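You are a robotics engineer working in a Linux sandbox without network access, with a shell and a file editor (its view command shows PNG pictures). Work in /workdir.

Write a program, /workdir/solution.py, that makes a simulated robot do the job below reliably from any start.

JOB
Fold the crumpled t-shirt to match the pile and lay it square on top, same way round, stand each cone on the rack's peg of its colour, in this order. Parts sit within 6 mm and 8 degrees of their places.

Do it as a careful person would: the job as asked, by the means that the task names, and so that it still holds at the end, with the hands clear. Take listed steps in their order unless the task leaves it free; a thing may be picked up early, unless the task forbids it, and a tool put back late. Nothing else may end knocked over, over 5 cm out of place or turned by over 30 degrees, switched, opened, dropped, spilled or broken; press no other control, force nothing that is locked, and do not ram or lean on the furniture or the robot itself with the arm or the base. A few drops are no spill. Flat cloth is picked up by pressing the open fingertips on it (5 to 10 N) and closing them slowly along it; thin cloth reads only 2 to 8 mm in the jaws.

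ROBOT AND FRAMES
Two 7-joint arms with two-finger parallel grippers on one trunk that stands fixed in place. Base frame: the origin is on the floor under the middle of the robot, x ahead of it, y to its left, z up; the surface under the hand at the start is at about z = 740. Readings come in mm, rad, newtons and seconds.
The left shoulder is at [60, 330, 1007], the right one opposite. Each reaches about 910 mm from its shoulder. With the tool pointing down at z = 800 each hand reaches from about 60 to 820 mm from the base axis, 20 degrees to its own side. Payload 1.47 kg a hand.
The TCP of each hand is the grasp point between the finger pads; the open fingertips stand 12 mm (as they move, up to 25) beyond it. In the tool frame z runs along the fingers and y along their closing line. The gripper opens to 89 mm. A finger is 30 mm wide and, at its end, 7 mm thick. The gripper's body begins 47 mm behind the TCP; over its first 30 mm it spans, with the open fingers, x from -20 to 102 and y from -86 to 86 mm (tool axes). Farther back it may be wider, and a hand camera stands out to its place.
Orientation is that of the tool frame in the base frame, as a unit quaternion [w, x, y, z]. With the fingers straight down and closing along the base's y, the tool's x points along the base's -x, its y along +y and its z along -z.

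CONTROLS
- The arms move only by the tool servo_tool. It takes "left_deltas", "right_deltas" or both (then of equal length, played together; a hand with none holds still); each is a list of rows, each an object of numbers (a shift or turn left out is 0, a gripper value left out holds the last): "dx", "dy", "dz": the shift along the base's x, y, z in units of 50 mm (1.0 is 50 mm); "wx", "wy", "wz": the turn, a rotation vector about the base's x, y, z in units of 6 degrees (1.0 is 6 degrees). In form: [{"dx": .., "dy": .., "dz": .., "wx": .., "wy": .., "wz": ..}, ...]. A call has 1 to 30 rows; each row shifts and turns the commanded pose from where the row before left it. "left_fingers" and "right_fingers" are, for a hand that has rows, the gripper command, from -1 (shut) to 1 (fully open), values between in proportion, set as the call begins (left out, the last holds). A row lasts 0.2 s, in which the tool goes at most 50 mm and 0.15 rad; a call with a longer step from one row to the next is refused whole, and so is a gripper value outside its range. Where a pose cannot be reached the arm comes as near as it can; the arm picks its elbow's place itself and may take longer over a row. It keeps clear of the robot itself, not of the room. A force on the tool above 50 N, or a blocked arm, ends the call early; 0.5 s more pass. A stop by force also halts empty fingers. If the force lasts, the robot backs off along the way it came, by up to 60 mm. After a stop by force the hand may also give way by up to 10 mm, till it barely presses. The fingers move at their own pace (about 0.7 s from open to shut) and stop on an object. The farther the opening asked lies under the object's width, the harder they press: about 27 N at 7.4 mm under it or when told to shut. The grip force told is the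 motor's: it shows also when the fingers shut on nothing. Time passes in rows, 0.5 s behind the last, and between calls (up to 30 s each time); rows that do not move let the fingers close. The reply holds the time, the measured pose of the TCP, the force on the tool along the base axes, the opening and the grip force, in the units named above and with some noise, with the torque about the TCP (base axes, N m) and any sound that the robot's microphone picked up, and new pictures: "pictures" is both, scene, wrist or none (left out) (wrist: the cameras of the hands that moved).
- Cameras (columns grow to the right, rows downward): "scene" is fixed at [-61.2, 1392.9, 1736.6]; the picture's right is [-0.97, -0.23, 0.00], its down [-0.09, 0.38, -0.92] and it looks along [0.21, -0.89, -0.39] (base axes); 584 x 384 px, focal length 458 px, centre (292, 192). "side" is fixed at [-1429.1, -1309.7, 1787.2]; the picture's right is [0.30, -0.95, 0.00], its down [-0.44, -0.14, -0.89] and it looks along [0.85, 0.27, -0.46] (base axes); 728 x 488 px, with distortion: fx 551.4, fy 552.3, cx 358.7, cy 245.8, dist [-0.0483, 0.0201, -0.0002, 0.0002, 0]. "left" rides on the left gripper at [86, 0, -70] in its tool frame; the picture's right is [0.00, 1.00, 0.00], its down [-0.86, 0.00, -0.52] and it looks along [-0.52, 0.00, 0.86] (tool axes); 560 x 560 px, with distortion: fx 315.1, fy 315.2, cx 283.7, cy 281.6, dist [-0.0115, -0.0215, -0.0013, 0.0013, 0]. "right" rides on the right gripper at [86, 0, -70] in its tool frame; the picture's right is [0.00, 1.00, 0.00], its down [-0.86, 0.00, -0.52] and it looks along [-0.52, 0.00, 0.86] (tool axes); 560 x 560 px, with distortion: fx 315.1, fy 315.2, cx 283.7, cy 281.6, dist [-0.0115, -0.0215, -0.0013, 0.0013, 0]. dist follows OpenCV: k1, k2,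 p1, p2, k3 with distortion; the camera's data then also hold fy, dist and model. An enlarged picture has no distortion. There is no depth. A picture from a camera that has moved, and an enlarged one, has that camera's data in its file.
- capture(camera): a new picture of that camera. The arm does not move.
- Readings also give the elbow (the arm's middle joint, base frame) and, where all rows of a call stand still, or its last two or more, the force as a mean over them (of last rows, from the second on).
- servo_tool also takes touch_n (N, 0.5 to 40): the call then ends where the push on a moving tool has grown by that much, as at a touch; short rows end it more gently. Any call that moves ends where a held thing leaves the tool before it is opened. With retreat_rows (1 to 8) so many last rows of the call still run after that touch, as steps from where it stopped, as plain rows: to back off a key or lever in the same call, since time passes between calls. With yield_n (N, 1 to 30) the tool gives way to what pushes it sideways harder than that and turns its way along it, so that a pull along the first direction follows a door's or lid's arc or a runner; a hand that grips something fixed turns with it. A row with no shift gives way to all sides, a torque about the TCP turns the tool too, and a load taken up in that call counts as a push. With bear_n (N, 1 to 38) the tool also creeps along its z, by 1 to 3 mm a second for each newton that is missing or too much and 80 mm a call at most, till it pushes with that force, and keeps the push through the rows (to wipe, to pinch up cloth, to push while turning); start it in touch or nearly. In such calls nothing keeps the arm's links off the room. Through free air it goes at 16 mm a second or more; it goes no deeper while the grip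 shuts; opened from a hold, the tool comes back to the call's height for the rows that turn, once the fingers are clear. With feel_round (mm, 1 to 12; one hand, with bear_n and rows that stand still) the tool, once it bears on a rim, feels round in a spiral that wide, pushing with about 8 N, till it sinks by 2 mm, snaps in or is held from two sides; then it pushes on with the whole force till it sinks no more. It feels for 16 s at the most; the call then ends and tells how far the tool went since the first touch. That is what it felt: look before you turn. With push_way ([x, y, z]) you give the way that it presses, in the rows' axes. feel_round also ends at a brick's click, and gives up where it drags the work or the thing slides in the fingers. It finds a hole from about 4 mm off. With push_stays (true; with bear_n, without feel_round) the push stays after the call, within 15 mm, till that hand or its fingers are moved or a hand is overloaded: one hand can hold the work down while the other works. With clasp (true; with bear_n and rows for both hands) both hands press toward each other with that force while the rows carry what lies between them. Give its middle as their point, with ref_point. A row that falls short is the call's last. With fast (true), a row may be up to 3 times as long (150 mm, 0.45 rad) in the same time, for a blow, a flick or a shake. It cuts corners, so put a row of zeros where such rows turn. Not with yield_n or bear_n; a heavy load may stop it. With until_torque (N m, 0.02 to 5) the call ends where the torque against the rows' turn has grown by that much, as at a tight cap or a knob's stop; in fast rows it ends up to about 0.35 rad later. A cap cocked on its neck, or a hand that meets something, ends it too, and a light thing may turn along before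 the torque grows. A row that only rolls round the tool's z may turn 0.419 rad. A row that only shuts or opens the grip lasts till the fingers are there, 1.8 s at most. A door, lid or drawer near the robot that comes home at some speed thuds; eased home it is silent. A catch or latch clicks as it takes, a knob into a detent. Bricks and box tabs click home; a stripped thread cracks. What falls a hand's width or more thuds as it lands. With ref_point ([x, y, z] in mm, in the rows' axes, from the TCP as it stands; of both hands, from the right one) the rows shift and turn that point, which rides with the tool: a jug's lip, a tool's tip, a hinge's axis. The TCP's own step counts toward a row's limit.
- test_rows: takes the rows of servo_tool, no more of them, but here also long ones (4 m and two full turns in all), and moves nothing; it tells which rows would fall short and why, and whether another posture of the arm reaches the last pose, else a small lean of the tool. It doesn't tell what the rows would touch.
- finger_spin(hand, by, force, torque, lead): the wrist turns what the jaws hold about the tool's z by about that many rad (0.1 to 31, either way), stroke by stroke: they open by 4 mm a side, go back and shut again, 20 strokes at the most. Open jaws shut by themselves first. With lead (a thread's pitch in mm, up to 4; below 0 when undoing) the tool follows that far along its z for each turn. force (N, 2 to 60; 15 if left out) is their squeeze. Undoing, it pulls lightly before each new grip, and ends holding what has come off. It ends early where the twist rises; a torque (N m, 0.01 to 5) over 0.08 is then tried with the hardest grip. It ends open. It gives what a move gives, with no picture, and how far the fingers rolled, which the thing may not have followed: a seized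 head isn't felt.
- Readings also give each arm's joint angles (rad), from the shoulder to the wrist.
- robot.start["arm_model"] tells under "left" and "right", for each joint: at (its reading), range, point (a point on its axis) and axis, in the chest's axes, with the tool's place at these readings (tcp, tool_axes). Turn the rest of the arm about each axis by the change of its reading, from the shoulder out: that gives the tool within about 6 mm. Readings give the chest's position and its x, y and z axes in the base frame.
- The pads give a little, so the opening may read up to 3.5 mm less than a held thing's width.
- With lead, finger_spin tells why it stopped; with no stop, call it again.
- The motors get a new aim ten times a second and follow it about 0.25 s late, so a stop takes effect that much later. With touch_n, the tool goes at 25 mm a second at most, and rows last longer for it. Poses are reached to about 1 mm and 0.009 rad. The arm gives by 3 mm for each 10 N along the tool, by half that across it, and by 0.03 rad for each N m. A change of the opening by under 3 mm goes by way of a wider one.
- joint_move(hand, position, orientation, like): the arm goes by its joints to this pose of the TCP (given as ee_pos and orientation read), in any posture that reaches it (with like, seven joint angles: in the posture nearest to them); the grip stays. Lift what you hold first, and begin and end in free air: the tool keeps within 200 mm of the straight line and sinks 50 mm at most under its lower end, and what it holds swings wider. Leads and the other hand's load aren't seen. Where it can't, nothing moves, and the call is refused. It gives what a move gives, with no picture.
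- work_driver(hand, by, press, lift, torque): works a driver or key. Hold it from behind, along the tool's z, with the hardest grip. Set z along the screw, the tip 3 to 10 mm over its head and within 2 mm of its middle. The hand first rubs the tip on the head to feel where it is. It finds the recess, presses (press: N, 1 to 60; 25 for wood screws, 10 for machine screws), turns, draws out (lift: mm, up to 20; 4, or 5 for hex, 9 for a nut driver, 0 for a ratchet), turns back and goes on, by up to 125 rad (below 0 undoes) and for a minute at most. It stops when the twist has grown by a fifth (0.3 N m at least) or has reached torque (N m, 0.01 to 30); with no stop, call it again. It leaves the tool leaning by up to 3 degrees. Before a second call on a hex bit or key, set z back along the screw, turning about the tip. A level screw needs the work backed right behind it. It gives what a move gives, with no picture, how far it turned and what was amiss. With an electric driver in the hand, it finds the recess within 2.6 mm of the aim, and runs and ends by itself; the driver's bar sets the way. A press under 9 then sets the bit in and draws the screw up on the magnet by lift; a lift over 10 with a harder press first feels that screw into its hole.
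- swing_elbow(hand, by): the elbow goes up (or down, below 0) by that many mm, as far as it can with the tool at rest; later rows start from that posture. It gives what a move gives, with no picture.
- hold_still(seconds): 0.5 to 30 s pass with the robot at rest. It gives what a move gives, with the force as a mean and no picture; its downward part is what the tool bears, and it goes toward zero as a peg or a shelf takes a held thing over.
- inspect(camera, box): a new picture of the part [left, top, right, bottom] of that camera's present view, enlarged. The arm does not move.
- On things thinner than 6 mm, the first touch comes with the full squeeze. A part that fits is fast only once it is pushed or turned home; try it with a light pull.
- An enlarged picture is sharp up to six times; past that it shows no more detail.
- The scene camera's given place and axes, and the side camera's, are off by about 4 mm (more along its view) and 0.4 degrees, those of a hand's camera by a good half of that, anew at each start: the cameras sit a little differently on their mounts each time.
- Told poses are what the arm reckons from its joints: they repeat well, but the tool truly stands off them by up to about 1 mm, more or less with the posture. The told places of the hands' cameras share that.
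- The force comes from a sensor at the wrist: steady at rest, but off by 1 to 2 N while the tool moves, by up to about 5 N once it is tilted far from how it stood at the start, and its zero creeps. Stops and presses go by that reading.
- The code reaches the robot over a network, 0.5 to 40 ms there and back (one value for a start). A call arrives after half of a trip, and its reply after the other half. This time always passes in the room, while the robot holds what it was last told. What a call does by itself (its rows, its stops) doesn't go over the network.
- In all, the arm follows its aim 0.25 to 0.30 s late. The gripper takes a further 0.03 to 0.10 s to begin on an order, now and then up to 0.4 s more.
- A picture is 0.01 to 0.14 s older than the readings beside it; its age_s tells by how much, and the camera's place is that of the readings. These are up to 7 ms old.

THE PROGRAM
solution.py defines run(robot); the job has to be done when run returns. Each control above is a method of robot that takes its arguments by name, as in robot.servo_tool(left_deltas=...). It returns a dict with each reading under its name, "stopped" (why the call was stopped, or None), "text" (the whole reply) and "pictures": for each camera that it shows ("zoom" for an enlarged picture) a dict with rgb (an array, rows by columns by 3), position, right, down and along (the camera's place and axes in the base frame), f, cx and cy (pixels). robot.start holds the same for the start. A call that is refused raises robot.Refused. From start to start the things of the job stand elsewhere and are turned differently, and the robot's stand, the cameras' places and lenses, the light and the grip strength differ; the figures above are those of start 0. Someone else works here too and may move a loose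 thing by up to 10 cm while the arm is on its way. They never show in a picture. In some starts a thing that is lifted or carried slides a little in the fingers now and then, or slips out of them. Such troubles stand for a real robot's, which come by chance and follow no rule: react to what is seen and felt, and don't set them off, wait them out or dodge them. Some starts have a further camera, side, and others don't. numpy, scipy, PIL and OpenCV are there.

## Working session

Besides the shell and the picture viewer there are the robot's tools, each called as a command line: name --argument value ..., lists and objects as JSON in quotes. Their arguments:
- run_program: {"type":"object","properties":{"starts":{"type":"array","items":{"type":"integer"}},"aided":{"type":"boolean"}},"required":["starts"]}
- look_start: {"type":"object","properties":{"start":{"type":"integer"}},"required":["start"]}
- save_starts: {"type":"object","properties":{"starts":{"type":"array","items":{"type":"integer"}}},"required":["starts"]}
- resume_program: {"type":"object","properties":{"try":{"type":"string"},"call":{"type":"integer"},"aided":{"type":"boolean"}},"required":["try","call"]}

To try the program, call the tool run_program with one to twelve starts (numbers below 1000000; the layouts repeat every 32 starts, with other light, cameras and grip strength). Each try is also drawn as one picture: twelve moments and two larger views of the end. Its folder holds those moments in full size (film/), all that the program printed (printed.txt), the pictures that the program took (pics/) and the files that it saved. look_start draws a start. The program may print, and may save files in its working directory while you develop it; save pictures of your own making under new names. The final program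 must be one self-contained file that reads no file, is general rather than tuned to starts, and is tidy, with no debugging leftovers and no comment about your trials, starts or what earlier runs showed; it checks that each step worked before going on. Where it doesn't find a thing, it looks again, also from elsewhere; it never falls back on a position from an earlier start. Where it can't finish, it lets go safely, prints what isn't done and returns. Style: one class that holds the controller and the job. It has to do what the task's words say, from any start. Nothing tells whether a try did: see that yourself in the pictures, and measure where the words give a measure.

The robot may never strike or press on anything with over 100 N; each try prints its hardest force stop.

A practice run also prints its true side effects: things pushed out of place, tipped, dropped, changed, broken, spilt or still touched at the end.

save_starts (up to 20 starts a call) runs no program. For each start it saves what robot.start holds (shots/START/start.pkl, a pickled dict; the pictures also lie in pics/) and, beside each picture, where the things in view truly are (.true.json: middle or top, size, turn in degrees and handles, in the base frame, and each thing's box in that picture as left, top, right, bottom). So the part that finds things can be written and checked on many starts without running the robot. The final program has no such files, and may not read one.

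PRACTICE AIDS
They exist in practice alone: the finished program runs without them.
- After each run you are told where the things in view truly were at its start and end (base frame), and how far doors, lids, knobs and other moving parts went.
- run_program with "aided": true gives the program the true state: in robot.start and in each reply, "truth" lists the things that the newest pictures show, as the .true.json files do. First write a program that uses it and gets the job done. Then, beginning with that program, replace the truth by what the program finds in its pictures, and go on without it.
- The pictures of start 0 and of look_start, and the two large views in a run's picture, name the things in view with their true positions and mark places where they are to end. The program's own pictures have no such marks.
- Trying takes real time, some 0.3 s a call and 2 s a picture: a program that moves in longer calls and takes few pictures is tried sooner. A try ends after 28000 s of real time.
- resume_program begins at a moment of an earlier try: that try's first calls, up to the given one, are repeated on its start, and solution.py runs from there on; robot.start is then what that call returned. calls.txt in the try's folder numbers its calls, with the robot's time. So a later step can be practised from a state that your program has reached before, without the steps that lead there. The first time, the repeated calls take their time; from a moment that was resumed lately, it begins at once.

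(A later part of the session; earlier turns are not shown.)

run_program --starts '[0,1,2,3,4,5,6,7,8,9,10,11]' --aided true

```text
start 0: the program ran to its end; ended at 31 s after 24 calls; force stops 0; side effects: none; picture: runs/008_start0/film.png
truly, at the start (base frame, mm): teal t-shirt middle [755.0, 465.0, 772.0], its own corners (two of the hem, then the upper outer ends) [[677.0, 475.0, 741.0], [749.0, 470.0, 741.0], [786.0, 359.0, 741.0], [715.0, 550.0, 741.0]], the middle of its top edge [834.0, 428.0, 745.0], 21% lying open; peg rack middle [604.0, -311.0, 768.0], turned -151.0 degrees; batch thread cone middle [505.0, -545.0, 782.0], turned -40.0 degrees; batch thread cone middle [346.0, -458.0, 788.0], turned 17.0 degrees; batch thread cone middle [376.0, -222.0, 782.0], turned 9.0 degrees; batch thread cone middle [310.0, -146.0, 782.0], turned -31.0 degrees; batch thread cone middle [306.0, -356.0, 788.0], turned -132.0 degrees; folded teal t-shirt middle [410.0, 373.0, 798.0], turned -91.0 degrees; folded teal t-shirt middle [414.0, 366.0, 777.0], turned -90.0 degrees; folded teal t-shirt middle [415.0, 374.0, 756.0], turned -93.0 degrees; t-shirt board middle [414.0, 372.0, 743.0], turned -92.0 degrees; thread board middle [368.0, -372.0, 743.0], turned -83.0 degrees
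truly, at the end (base frame, mm): teal t-shirt middle [605.0, 123.0, 755.0], its own corners (two of the hem, then the upper outer ends) [[647.0, 274.0, 742.0], [628.0, 171.0, 742.0], [445.0, -27.0, 741.0], [793.0, 232.0, 742.0]], the middle of its top edge [645.0, 21.0, 742.0], 41% lying open; peg rack middle [604.0, -311.0, 768.0], turned -151.0 degrees; batch thread cone middle [505.0, -545.0, 782.0], turned -40.0 degrees; batch thread cone middle [346.0, -458.0, 788.0], turned 17.0 degrees; batch thread cone middle [376.0, -222.0, 782.0], turned 9.0 degrees; batch thread cone middle [310.0, -146.0, 782.0], turned -31.0 degrees; batch thread cone middle [306.0, -356.0, 788.0], turned -132.0 degrees; folded teal t-shirt middle [410.0, 373.0, 798.0], turned -91.0 degrees; folded teal t-shirt middle [414.0, 366.0, 777.0], turned -90.0 degrees; folded teal t-shirt middle [415.0, 374.0, 756.0], turned -93.0 degrees; t-shirt board middle [414.0, 372.0, 743.0], turned -92.0 degrees; thread board middle [368.0, -372.0, 743.0], turned -83.0 degrees
truly, parts that move: mailer left front ear turns from 90 (shut) to 0 (open) degrees: -0 at the start, -0 to -0 on the way, -0 at the end; mailer front wall turns from 90 (shut) to 0 (open) degrees: 0 at the start, 0 to 0 on the way, 0 at the end; mailer right front ear turns from 90 (shut) to 0 (open) degrees: -0 at the start, -0 to -0 on the way, -0 at the end

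start 1: the program ran to its end; ended at 43 s after 20 calls; force stops 0; side effects: none; picture: runs/008_start1/film.png
truly, at the start (base frame, mm): teal t-shirt middle [686.0, 506.0, 772.0], its own corners (two of the hem, then the upper outer ends) [[607.0, 517.0, 741.0], [680.0, 511.0, 741.0], [715.0, 399.0, 741.0], [647.0, 592.0, 741.0]], the middle of its top edge [763.0, 467.0, 745.0], 21% lying open; peg rack middle [551.0, -276.0, 768.0], turned -137.0 degrees; batch thread cone middle [236.0, -291.0, 786.0], turned 62.0 degrees; batch thread cone middle [270.0, -145.0, 782.0], turned -52.0 degrees; batch thread cone middle [311.0, -154.0, 756.0], turned 4.0 degrees; batch thread cone middle [364.0, -531.0, 782.0], turned 146.0 degrees; batch thread cone middle [279.0, -499.0, 755.0], turned 179.0 degrees; thread board middle [317.0, -325.0, 743.0], turned -90.0 degrees; folded teal t-shirt middle [360.0, 468.0, 798.0], turned -85.0 degrees; folded teal t-shirt middle [366.0, 467.0, 777.0], turned -84.0 degrees; folded teal t-shirt middle [364.0, 469.0, 756.0], turned -86.0 degrees; t-shirt board middle [364.0, 468.0, 743.0], turned -85.0 degrees
truly, at the end (base frame, mm): teal t-shirt middle [518.0, 101.0, 746.0], its own corners (two of the hem, then the upper outer ends) [[284.0, 212.0, 747.0], [351.0, -84.0, 748.0], [593.0, -105.0, 741.0], [571.0, 350.0, 742.0]], the middle of its top edge [569.0, 145.0, 742.0], 77% lying open; peg rack middle [551.0, -276.0, 768.0], turned -137.0 degrees; batch thread cone middle [236.0, -291.0, 786.0], turned 62.0 degrees; batch thread cone middle [270.0, -145.0, 782.0], turned -52.0 degrees; batch thread cone middle [311.0, -154.0, 756.0], turned 4.0 degrees; batch thread cone middle [364.0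, -531.0, 782.0], turned 146.0 degrees; batch thread cone middle [279.0, -499.0, 755.0], turned 179.0 degrees; thread board middle [317.0, -325.0, 743.0], turned -90.0 degrees

start 2: the program ran to its end; ended at 47 s after 22 calls; force stops 0; side effects: none; picture: runs/008_start2/film.png
truly, at the start (base frame, mm): teal t-shirt middle [720.0, 318.0, 772.0], its own corners (two of the hem, then the upper outer ends) [[642.0, 335.0, 741.0], [715.0, 324.0, 741.0], [742.0, 210.0, 741.0], [687.0, 407.0, 741.0]], the middle of its top edge [795.0, 275.0, 745.0], 21% lying open; peg rack middle [626.0, -434.0, 768.0], turned 99.0 degrees; batch thread cone middle [393.0, -318.0, 782.0], turned 147.0 degrees; batch thread cone middle [270.0, -353.0, 782.0], turned -171.0 degrees; batch thread cone middle [404.0, -633.0, 782.0], turned 167.0 degrees; batch thread cone middle [473.0, -441.0, 782.0], turned -50.0 degrees; batch thread cone middle [493.0, -349.0, 782.0], turned -179.0 degrees; folded teal t-shirt middle [428.0, 299.0, 798.0], turned -93.0 degrees; folded teal t-shirt middle [431.0, 290.0, 777.0], turned -92.0 degrees; folded teal t-shirt middle [432.0, 299.0, 756.0], turned -94.0 degrees; thread board middle [367.0, -475.0, 743.0], turned -90.0 degrees; t-shirt board middle [432.0, 297.0, 743.0], turned -93.0 degrees
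truly, at the end (base frame, mm): teal t-shirt middle [581.0, -84.0, 747.0], its own corners (two of the hem, then the upper outer ends) [[364.0, 45.0, 742.0], [408.0, -261.0, 748.0], [655.0, -286.0, 746.0], [657.0, 161.0, 742.0]], the middle of its top edge [605.0, -84.0, 742.0], 71% lying open; peg rack middle [626.0, -434.0, 768.0], turned 99.0 degrees; batch thread cone middle [393.0, -318.0, 782.0], turned 147.0 degrees; batch thread cone middle [270.0, -353.0, 782.0], turned -171.0 degrees; batch thread cone middle [404.0, -633.0, 782.0], turned 167.0 degrees; batch thread cone middle [473.0, -441.0, 782.0], turned -50.0 degrees; batch thread cone middle [493.0, -349.0, 782.0], turned -179.0 degrees; thread board middle [367.0, -475.0, 743.0], turned -90.0 degrees
truly, parts that move: mailer front wall turns from 90 (shut) to 0 (open) degrees: 0 at the start, 0 to 0 on the way, 0 at the end; mailer right front ear turns from 90 (shut) to 0 (open) degrees: -0 at the start, -0 to -0 on the way, -0 at the end

start 3: the program ran to its end; ended at 50 s after 24 calls; force stops 1, the hardest at 50 N; side effects: none; picture: runs/008_start3/film.png
truly, at the start (base frame, mm): teal t-shirt middle [767.0, 377.0, 772.0], its own corners (two of the hem, then the upper outer ends) [[693.0, 348.0, 741.0], [759.0, 378.0, 741.0], [844.0, 299.0, 741.0], [691.0, 433.0, 741.0]], the middle of its top edge [854.0, 382.0, 745.0], 21% lying open; peg rack middle [618.0, -419.0, 768.0], turned 56.0 degrees; batch thread cone middle [434.0, -639.0, 782.0], turned 30.0 degrees; batch thread cone middle [356.0, -228.0, 782.0], turned -114.0 degrees; batch thread cone middle [308.0, -400.0, 782.0], turned -22.0 degrees; batch thread cone middle [417.0, -413.0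, 788.0], turned 73.0 degrees; batch thread cone middle [520.0, -639.0, 782.0], turned -143.0 degrees; thread board middle [417.0, -425.0, 743.0], turned -90.0 degrees; folded teal t-shirt middle [473.0, 330.0, 798.0], turned -93.0 degrees; folded teal t-shirt middle [476.0, 321.0, 777.0], turned -92.0 degrees; folded teal t-shirt middle [478.0, 330.0, 756.0], turned -95.0 degrees; t-shirt board middle [477.0, 328.0, 743.0], turned -94.0 degrees
truly, at the end (base frame, mm): teal t-shirt middle [768.0, 376.0, 771.0], its own corners (two of the hem, then the upper outer ends) [[693.0, 348.0, 741.0], [760.0, 377.0, 741.0], [855.0, 298.0, 741.0], [691.0, 433.0, 741.0]], the middle of its top edge [854.0, 382.0, 745.0], 21% lying open; peg rack middle [618.0, -419.0, 768.0], turned 56.0 degrees; batch thread cone middle [434.0, -639.0, 782.0], turned 30.0 degrees; batch thread cone middle [356.0, -228.0, 782.0], turned -114.0 degrees; batch thread cone middle [308.0, -400.0, 782.0], turned -22.0 degrees; batch thread cone middle [417.0, -413.0, 788.0], turned 73.0 degrees; batch thread cone middle [520.0, -639.0, 782.0], turned -143.0 degrees; thread board middle [417.0, -425.0, 743.0], turned -90.0 degrees

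start 4: the program crashed; ended at 18 s after 9 calls; force stops 0; side effects: none; picture: runs/008_start4/film.png
truly, at the start (base frame, mm): teal t-shirt middle [712.0, 161.0, 772.0], its own corners (two of the hem, then the upper outer ends) [[633.0, 172.0, 741.0], [706.0, 165.0, 741.0], [740.0, 54.0, 741.0], [673.0, 247.0, 741.0]], the middle of its top edge [789.0, 122.0, 745.0], 21% lying open; peg rack middle [580.0, -593.0, 768.0], turned -171.0 degrees; batch thread cone middle [502.0, -792.0, 782.0], turned 77.0 degrees; batch thread cone middle [338.0, -487.0, 782.0], turned 120.0 degrees; batch thread cone middle [397.0, -636.0, 788.0], turned 99.0 degrees; batch thread cone middle [366.0, -846.0, 782.0], turned 157.0 degrees; batch thread cone middle [430.0, -732.0, 788.0], turned 46.0 degrees; folded teal t-shirt middle [421.0, 113.0, 798.0], turned -84.0 degrees; folded teal t-shirt middle [427.0, 112.0, 777.0], turned -83.0 degrees; folded teal t-shirt middle [425.0, 114.0, 756.0], turned -85.0 degrees; t-shirt board middle [425.0, 113.0, 743.0], turned -84.0 degrees; thread board middle [378.0, -679.0, 743.0], turned -95.0 degrees
truly, at the end (base frame, mm): teal t-shirt middle [714.0, 159.0, 769.0], its own corners (two of the hem, then the upper outer ends) [[633.0, 172.0, 741.0], [707.0, 163.0, 741.0], [740.0, 50.0, 741.0], [673.0, 247.0, 741.0]], the middle of its top edge [792.0, 119.0, 745.0], 21% lying open; peg rack middle [580.0, -593.0, 768.0], turned -171.0 degrees; batch thread cone middle [502.0, -792.0, 782.0], turned 77.0 degrees; batch thread cone middle [338.0, -487.0, 782.0], turned 120.0 degrees; batch thread cone middle [397.0, -636.0, 788.0], turned 99.0 degrees; batch thread cone middle [366.0, -846.0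, 782.0], turned 157.0 degrees; batch thread cone middle [430.0, -732.0, 788.0], turned 46.0 degrees; mailer front wall middle [559.0, -300.0, 501.0], turned to 0.0 degrees (shut 90.0, open 0.0); mailer left front ear middle [560.0, -165.0, 501.0], turned to -0.0 degrees (shut 90.0, open 0.0); mailer right front ear middle [560.0, -435.0, 501.0], turned to -0.0 degrees (shut 90.0, open 0.0); folded teal t-shirt middle [427.0, 112.0, 777.0], turned -83.0 degrees; folded teal t-shirt middle [421.0, 113.0, 798.0], turned -84.0 degrees; folded teal t-shirt middle [425.0, 114.0, 756.0], turned -85.0 degrees; t-shirt board middle [425.0, 113.0, 743.0], turned -84.0 degrees; thread board middle [378.0, -679.0, 743.0], turned -95.0 degrees
truly, parts that move: mailer left front ear turns from 90 (shut) to 0 (open) degrees: -0 at the start, -0 to -0 on the way, -0 at the end; mailer front wall turns from 90 (shut) to 0 (open) degrees: 0 at the start, 0 to 0 on the way, 0 at the end; mailer right front ear turns from 90 (shut) to 0 (open) degrees: -0 at the start, -0 to -0 on the way, -0 at the end
Traceback (most recent call last):
  File "solution.py", line 298, in run
    t, o, cs = look(j, edge + 360, yc, 'b_drag')
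               ~~~~^^^^^^^^^^^^^^^^^^^^^^^^^^^^^
  File "solution.py", line 256, in look
    o = j.outline(lab == 1 + np.argmax(sizes), org)
                             ~~~~~~~~~^^^^^^^
ValueError: attempt to get argmax of an empty sequence

start 5: the program ran to its end; ended at 52 s after 24 calls; force stops 0; side effects: none; picture: runs/008_start5/film.png
truly, at the start (base frame, mm): teal t-shirt middle [800.0, 443.0, 772.0], its own corners (two of the hem, then the upper outer ends) [[725.0, 469.0, 741.0], [795.0, 449.0, 741.0], [808.0, 333.0, 741.0], [778.0, 535.0, 741.0]], the middle of its top edge [869.0, 390.0, 745.0], 20% lying open; peg rack middle [648.0, -407.0, 768.0], turned -60.0 degrees; batch thread cone middle [333.0, -414.0, 785.0], turned -138.0 degrees; batch thread cone middle [376.0, -494.0, 786.0], turned 14.0 degrees; batch thread cone middle [492.0, -535.0, 782.0], turned 59.0 degrees; batch thread cone middle [427.0, -226.0, 782.0], turned -31.0 degrees; batch thread cone middle [478.0, -426.0, 788.0], turned -12.0 degrees; thread board middle [417.0, -375.0, 743.0], turned -90.0 degrees; folded teal t-shirt middle [481.0, 430.0, 798.0], turned -87.0 degrees; folded teal t-shirt middle [487.0, 426.0, 777.0], turned -86.0 degrees; folded teal t-shirt middle [485.0, 431.0, 756.0], turned -88.0 degrees; t-shirt board middle [485.0, 429.0, 743.0], turned -87.0 degrees
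truly, at the end (base frame, mm): teal t-shirt middle [502.0, -154.0, 757.0], its own corners (two of the hem, then the upper outer ends) [[388.0, -21.0, 743.0], [422.0, -232.0, 754.0], [712.0, -199.0, 752.0], [569.0, -104.0, 747.0]], the middle of its top edge [488.0, -257.0, 771.0], 37% lying open; peg rack middle [648.0, -407.0, 768.0], turned -60.0 degrees; batch thread cone middle [333.0, -414.0, 785.0], turned -138.0 degrees; batch thread cone middle [376.0, -494.0, 786.0], turned 14.0 degrees; batch thread cone middle [492.0, -535.0, 782.0], turned 59.0 degrees; batch thread cone middle [509.0, -230.0, 756.0], turned -101.0 degrees; batch thread cone middle [478.0, -426.0, 788.0], turned -12.0 degrees; thread board middle [417.0, -375.0, 743.0], turned -90.0 degrees

start 6: the program crashed; ended at 19 s after 9 calls; force stops 0; side effects: none; picture: runs/008_start6/film.png
truly, at the start (base frame, mm): teal t-shirt middle [745.0, 177.0, 772.0], its own corners (two of the hem, then the upper outer ends) [[666.0, 184.0, 741.0], [739.0, 182.0, 741.0], [780.0, 72.0, 741.0], [702.0, 261.0, 741.0]], the middle of its top edge [825.0, 143.0, 745.0], 21% lying open; peg rack middle [674.0, -616.0, 768.0], turned 49.0 degrees; batch thread cone middle [380.0, -427.0, 782.0], turned 67.0 degrees; batch thread cone middle [341.0, -743.0, 782.0], turned 179.0 degrees; batch thread cone middle [449.0, -793.0, 782.0], turned 58.0 degrees; batch thread cone middle [471.0, -710.0, 788.0], turned -147.0 degrees; batch thread cone middle [479.0, -527.0, 788.0], turned 135.0 degrees; folded teal t-shirt middle [469.0, 159.0, 798.0], turned -97.0 degrees; folded teal t-shirt middle [471.0, 147.0, 777.0], turned -95.0 degrees; folded teal t-shirt middle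 [473.0, 158.0, 756.0], turned -98.0 degrees; t-shirt board middle [473.0, 157.0, 743.0], turned -97.0 degrees; thread board middle [424.0, -622.0, 743.0], turned -93.0 degrees
truly, at the end (base frame, mm): teal t-shirt middle [746.0, 177.0, 771.0], its own corners (two of the hem, then the upper outer ends) [[666.0, 184.0, 741.0], [739.0, 181.0, 741.0], [783.0, 67.0, 741.0], [702.0, 261.0, 741.0]], the middle of its top edge [825.0, 143.0, 745.0], 21% lying open; peg rack middle [674.0, -616.0, 768.0], turned 49.0 degrees; batch thread cone middle [380.0, -427.0, 782.0], turned 67.0 degrees; batch thread cone middle [341.0, -743.0, 782.0], turned 179.0 degrees; batch thread cone middle [449.0, -793.0, 782.0], turned 58.0 degrees; batch thread cone middle [471.0, -710.0, 788.0], turned -147.0 degrees; batch thread cone middle [479.0, -527.0, 788.0], turned 135.0 degrees; thread board middle [424.0, -622.0, 743.0], turned -93.0 degrees; folded teal t-shirt middle [471.0, 147.0, 777.0], turned -95.0 degrees; folded teal t-shirt middle [469.0, 159.0, 798.0], turned -97.0 degrees; folded teal t-shirt middle [473.0, 158.0, 756.0], turned -98.0 degrees; t-shirt board middle [473.0, 157.0, 743.0], turned -97.0 degrees
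Traceback (most recent call last):
  File "solution.py", line 298, in run
    t, o, cs = look(j, edge + 360, yc, 'b_drag')
               ~~~~^^^^^^^^^^^^^^^^^^^^^^^^^^^^^
  File "solution.py", line 256, in look
    o = j.outline(lab == 1 + np.argmax(sizes), org)
                             ~~~~~~~~~^^^^^^^
ValueError: attempt to get argmax of an empty sequence

start 7: the program ran to its end; ended at 55 s after 24 calls; force stops 0; side effects: none; picture: runs/008_start7/film.png
truly, at the start (base frame, mm): teal t-shirt middle [737.0, 425.0, 772.0], its own corners (two of the hem, then the upper outer ends) [[659.0, 440.0, 741.0], [731.0, 430.0, 741.0], [760.0, 317.0, 741.0], [703.0, 513.0, 741.0]], the middle of its top edge [813.0, 382.0, 745.0], 20% lying open; peg rack middle [570.0, -395.0, 768.0], turned -66.0 degrees; batch thread cone middle [292.0, -486.0, 787.0], turned -49.0 degrees; batch thread cone middle [338.0, -597.0, 782.0], turned -5.0 degrees; batch thread cone middle [403.0, -388.0, 788.0], turned 56.0 degrees; batch thread cone middle [494.0, -232.0, 782.0], turned 41.0 degrees; batch thread cone middle [260.0, -322.0, 782.0], turned 127.0 degrees; thread board middle [367.0, -425.0, 743.0], turned -90.0 degrees; folded teal t-shirt middle [392.0, 326.0, 798.0], turned -92.0 degrees; folded teal t-shirt middle [396.0, 319.0, 777.0], turned -90.0 degrees; folded teal t-shirt middle [397.0, 327.0, 756.0], turned -93.0 degrees; t-shirt board middle [397.0, 325.0, 743.0], turned -92.0 degrees
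truly, at the end (base frame, mm): teal t-shirt middle [462.0, -248.0, 761.0], its own corners (two of the hem, then the upper outer ends) [[405.0, -131.0, 742.0], [396.0, -282.0, 747.0], [684.0, -255.0, 744.0], [487.0, -199.0, 741.0]], the middle of its top edge [458.0, -253.0, 803.0], 25% lying open; peg rack middle [570.0, -395.0, 768.0], turned -66.0 degrees; batch thread cone middle [292.0, -486.0, 787.0], turned -49.0 degrees; batch thread cone middle [338.0, -597.0, 782.0], turned -5.0 degrees; batch thread cone middle [403.0, -388.0, 788.0], turned 56.0 degrees; batch thread cone middle [504.0, -228.0, 782.0], turned 65.0 degrees; batch thread cone middle [260.0, -322.0, 782.0], turned 127.0 degrees; thread board middle [367.0, -425.0, 743.0], turned -90.0 degrees
truly, parts that move: mailer left front ear turns from 90 (shut) to 0 (open) degrees: -0 at the start, -0 to -0 on the way, -0 at the end; mailer front wall turns from 90 (shut) to 0 (open) degrees: 0 at the start, 0 to 0 on the way, 0 at the end; mailer right front ear turns from 90 (shut) to 0 (open) degrees: -0 at the start, -0 to -0 on the way, -0 at the end

start 8: the program ran to its end; ended at 53 s after 24 calls; force stops 0; side effects: none; picture: runs/008_start8/film.png
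truly, at the start (base frame, mm): teal t-shirt middle [753.0, 407.0, 772.0], its own corners (two of the hem, then the upper outer ends) [[674.0, 396.0, 741.0], [746.0, 410.0, 741.0], [810.0, 312.0, 741.0], [693.0, 479.0, 741.0]], the middle of its top edge [838.0, 391.0, 745.0], 21% lying open; peg rack middle [670.0, -506.0, 768.0], turned -32.0 degrees; batch thread cone middle [465.0, -563.0, 782.0], turned 157.0 degrees; batch thread cone middle [392.0, -324.0, 788.0], turned -170.0 degrees; batch thread cone middle [438.0, -638.0, 782.0], turned 70.0 degrees; batch thread cone middle [527.0, -347.0, 782.0], turned -80.0 degrees; batch thread cone middle [369.0, -388.0, 788.0], turned 83.0 degrees; thread board middle [417.0, -425.0, 743.0], turned -90.0 degrees; folded teal t-shirt middle [457.0, 350.0, 798.0], turned -92.0 degrees; folded teal t-shirt middle [460.0, 342.0, 777.0], turned -91.0 degrees; folded teal t-shirt middle [461.0, 350.0, 756.0], turned -94.0 degrees; t-shirt board middle [461.0, 349.0, 743.0], turned -92.0 degrees
truly, at the end (base frame, mm): teal t-shirt middle [469.0, -245.0, 762.0], its own corners (two of the hem, then the upper outer ends) [[399.0, -122.0, 742.0], [392.0, -320.0, 747.0], [708.0, -281.0, 750.0], [454.0, -112.0, 741.0]], the middle of its top edge [458.0, -313.0, 782.0], 31% lying open; peg rack middle [670.0, -506.0, 768.0], turned -32.0 degrees; batch thread cone middle [465.0, -563.0, 782.0], turned 157.0 degrees; batch thread cone middle [489.0, -310.0, 757.0], turned 77.0 degrees; batch thread cone middle [438.0, -638.0, 782.0], turned 70.0 degrees; batch thread cone middle [527.0, -347.0, 782.0], turned -81.0 degrees; batch thread cone middle [369.0, -388.0, 788.0], turned 83.0 degrees; thread board middle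 [417.0, -425.0, 743.0], turned -90.0 degrees
truly, parts that move: mailer front wall turns from 90 (shut) to 0 (open) degrees: 0 at the start, 0 to 0 on the way, 0 at the end; mailer right front ear turns from 90 (shut) to 0 (open) degrees: -0 at the start, -0 to -0 on the way, -0 at the end

start 9: the program ran to its end; ended at 48 s after 23 calls; force stops 0; side effects: none; picture: runs/008_start9/film.png
truly, at the start (base frame, mm): teal t-shirt middle [648.0, 185.0, 772.0], its own corners (two of the hem, then the upper outer ends) [[569.0, 180.0, 741.0], [641.0, 188.0, 741.0], [697.0, 86.0, 741.0], [594.0, 262.0, 741.0]], the middle of its top edge [732.0, 161.0, 745.0], 20% lying open; peg rack middle [543.0, -518.0, 768.0], turned -130.0 degrees; batch thread cone middle [300.0, -502.0, 785.0], turned 106.0 degrees; batch thread cone middle [387.0, -506.0, 786.0], turned 4.0 degrees; batch thread cone middle [436.0, -683.0, 782.0], turned -24.0 degrees; batch thread cone middle [470.0, -840.0, 782.0], turned 116.0 degrees; batch thread cone middle [218.0, -605.0, 782.0], turned 12.0 degrees; folded teal t-shirt middle [369.0, 164.0, 798.0], turned -85.0 degrees; folded teal t-shirt middle [376.0, 162.0, 777.0], turned -84.0 degrees; folded teal t-shirt middle [374.0, 165.0, 756.0], turned -86.0 degrees; t-shirt board middle [374.0, 163.0, 743.0], turned -85.0 degrees; thread board middle [317.0, -625.0, 743.0], turned -90.0 degrees
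truly, at the end (base frame, mm): teal t-shirt middle [537.0, -216.0, 746.0], its own corners (two of the hem, then the upper outer ends) [[330.0, -77.0, 744.0], [353.0, -386.0, 748.0], [634.0, -426.0, 741.0], [620.0, 29.0, 743.0]], the middle of its top edge [538.0, -202.0, 742.0], 71% lying open; peg rack middle [553.0, -517.0, 768.0], turned -132.0 degrees; batch thread cone middle [300.0, -502.0, 785.0], turned 106.0 degrees; batch thread cone middle [387.0, -506.0, 786.0], turned 4.0 degrees; batch thread cone middle [436.0, -683.0, 782.0], turned -24.0 degrees; batch thread cone middle [470.0, -840.0, 782.0], turned 116.0 degrees; batch thread cone middle [218.0, -605.0, 782.0], turned 12.0 degrees; folded teal t-shirt middle [369.0, 164.0, 798.0], turned -85.0 degrees; folded teal t-shirt middle [376.0, 162.0, 777.0], turned -84.0 degrees; folded teal t-shirt middle [374.0, 165.0, 756.0], turned -86.0 degrees; t-shirt board middle [374.0, 163.0, 743.0], turned -85.0 degrees

start 10: the program ran to its end; ended at 47 s after 20 calls; force stops 0; side effects: none; picture: runs/008_start10/film.png
truly, at the start (base frame, mm): teal t-shirt middle [696.0, 523.0, 772.0], its own corners (two of the hem, then the upper outer ends) [[622.0, 494.0, 741.0], [688.0, 524.0, 741.0], [773.0, 445.0, 741.0], [620.0, 579.0, 741.0]], the middle of its top edge [782.0, 528.0, 745.0], 21% lying open; peg rack middle [491.0, -312.0, 768.0], turned -81.0 degrees; batch thread cone middle [243.0, -105.0, 782.0], turned -156.0 degrees; batch thread cone middle [440.0, -499.0, 782.0], turned -64.0 degrees; batch thread cone middle [370.0, -179.0, 782.0], turned 59.0 degrees; batch thread cone middle [253.0, -490.0, 782.0], turned -67.0 degrees; batch thread cone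 middle [282.0, -358.0, 788.0], turned 56.0 degrees; thread board middle [317.0, -325.0, 743.0], turned -90.0 degrees; folded teal t-shirt middle [387.0, 447.0, 798.0], turned -92.0 degrees; folded teal t-shirt middle [391.0, 440.0, 777.0], turned -91.0 degrees; hemmed pair of shorts middle [582.0, -625.0, 771.0], its own corners (two of the hem, then the upper outer ends) [[567.0, -607.0, 741.0], [569.0, -689.0, 741.0], [633.0, -685.0, 743.0], [634.0, -564.0, 742.0]], the middle of its top edge [644.0, -623.0, 741.0], 16% lying open; folded teal t-shirt middle [392.0, 448.0, 756.0], turned -93.0 degrees; t-shirt board middle [392.0, 446.0, 743.0], turned -92.0 degrees
truly, at the end (base frame, mm): teal t-shirt middle [497.0, 117.0, 747.0], its own corners (two of the hem, then the upper outer ends) [[272.0, 253.0, 745.0], [311.0, -50.0, 751.0], [617.0, -95.0, 746.0], [568.0, 345.0, 741.0]], the middle of its top edge [598.0, 119.0, 742.0], 79% lying open; peg rack middle [491.0, -312.0, 768.0], turned -81.0 degrees; batch thread cone middle [243.0, -105.0, 782.0], turned -156.0 degrees; batch thread cone middle [440.0, -499.0, 782.0], turned -64.0 degrees; batch thread cone middle [370.0, -179.0, 782.0], turned 59.0 degrees; batch thread cone middle [253.0, -490.0, 782.0], turned -67.0 degrees; batch thread cone middle [282.0, -358.0, 788.0], turned 56.0 degrees; thread board middle [317.0, -325.0, 743.0], turned -90.0 degrees

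start 11: the program ran to its end; ended at 49 s after 23 calls; force stops 0; side effects: none; picture: runs/008_start11/film.png
truly, at the start (base frame, mm): teal t-shirt middle [663.0, 536.0, 772.0], its own corners (two of the hem, then the upper outer ends) [[592.0, 500.0, 741.0], [655.0, 537.0, 741.0], [747.0, 465.0, 741.0], [582.0, 585.0, 741.0]], the middle of its top edge [749.0, 548.0, 745.0], 20% lying open; peg rack middle [527.0, -266.0, 768.0], turned -71.0 degrees; batch thread cone middle [343.0, -164.0, 782.0], turned -12.0 degrees; batch thread cone middle [306.0, -300.0, 788.0], turned 66.0 degrees; batch thread cone middle [264.0, -227.0, 788.0], turned -23.0 degrees; batch thread cone middle [516.0, -479.0, 782.0], turned -173.0 degrees; batch thread cone middle [442.0, -450.0, 782.0], turned 100.0 degrees; thread board middle [317.0, -325.0, 743.0], turned -90.0 degrees; folded teal t-shirt middle [350.0, 471.0, 798.0], turned -93.0 degrees; folded teal t-shirt middle [354.0, 463.0, 777.0], turned -92.0 degrees; folded teal t-shirt middle [355.0, 471.0, 756.0], turned -94.0 degrees; t-shirt board middle [355.0, 470.0, 743.0], turned -93.0 degrees
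truly, at the end (base frame, mm): teal t-shirt middle [516.0, 104.0, 746.0], its own corners (two of the hem, then the upper outer ends) [[301.0, 240.0, 742.0], [330.0, -70.0, 749.0], [597.0, -129.0, 749.0], [606.0, 345.0, 741.0]], the middle of its top edge [543.0, 115.0, 742.0], 75% lying open; peg rack middle [527.0, -266.0, 768.0], turned -71.0 degrees; batch thread cone middle [343.0, -164.0, 782.0], turned -12.0 degrees; batch thread cone middle [306.0, -300.0, 788.0], turned 66.0 degrees; batch thread cone middle [264.0, -227.0, 788.0], turned -23.0 degrees; batch thread cone middle [516.0, -479.0, 782.0], turned -173.0 degrees; batch thread cone middle [442.0, -450.0, 782.0], turned 100.0 degrees; thread board middle [317.0, -325.0, 743.0], turned -90.0 degrees
```

```bash
cd /workdir; grep -h span runs/008*/log.txt | tr '\n' ' '; C=6 python3 dev/grid.py 008 320 b_drag c_lay1
```

```text
span 495 span 435 span 435 span 465 span 465 span 495 span 495 span 495 span 495 span 465 (1280, 1920, 3)
```

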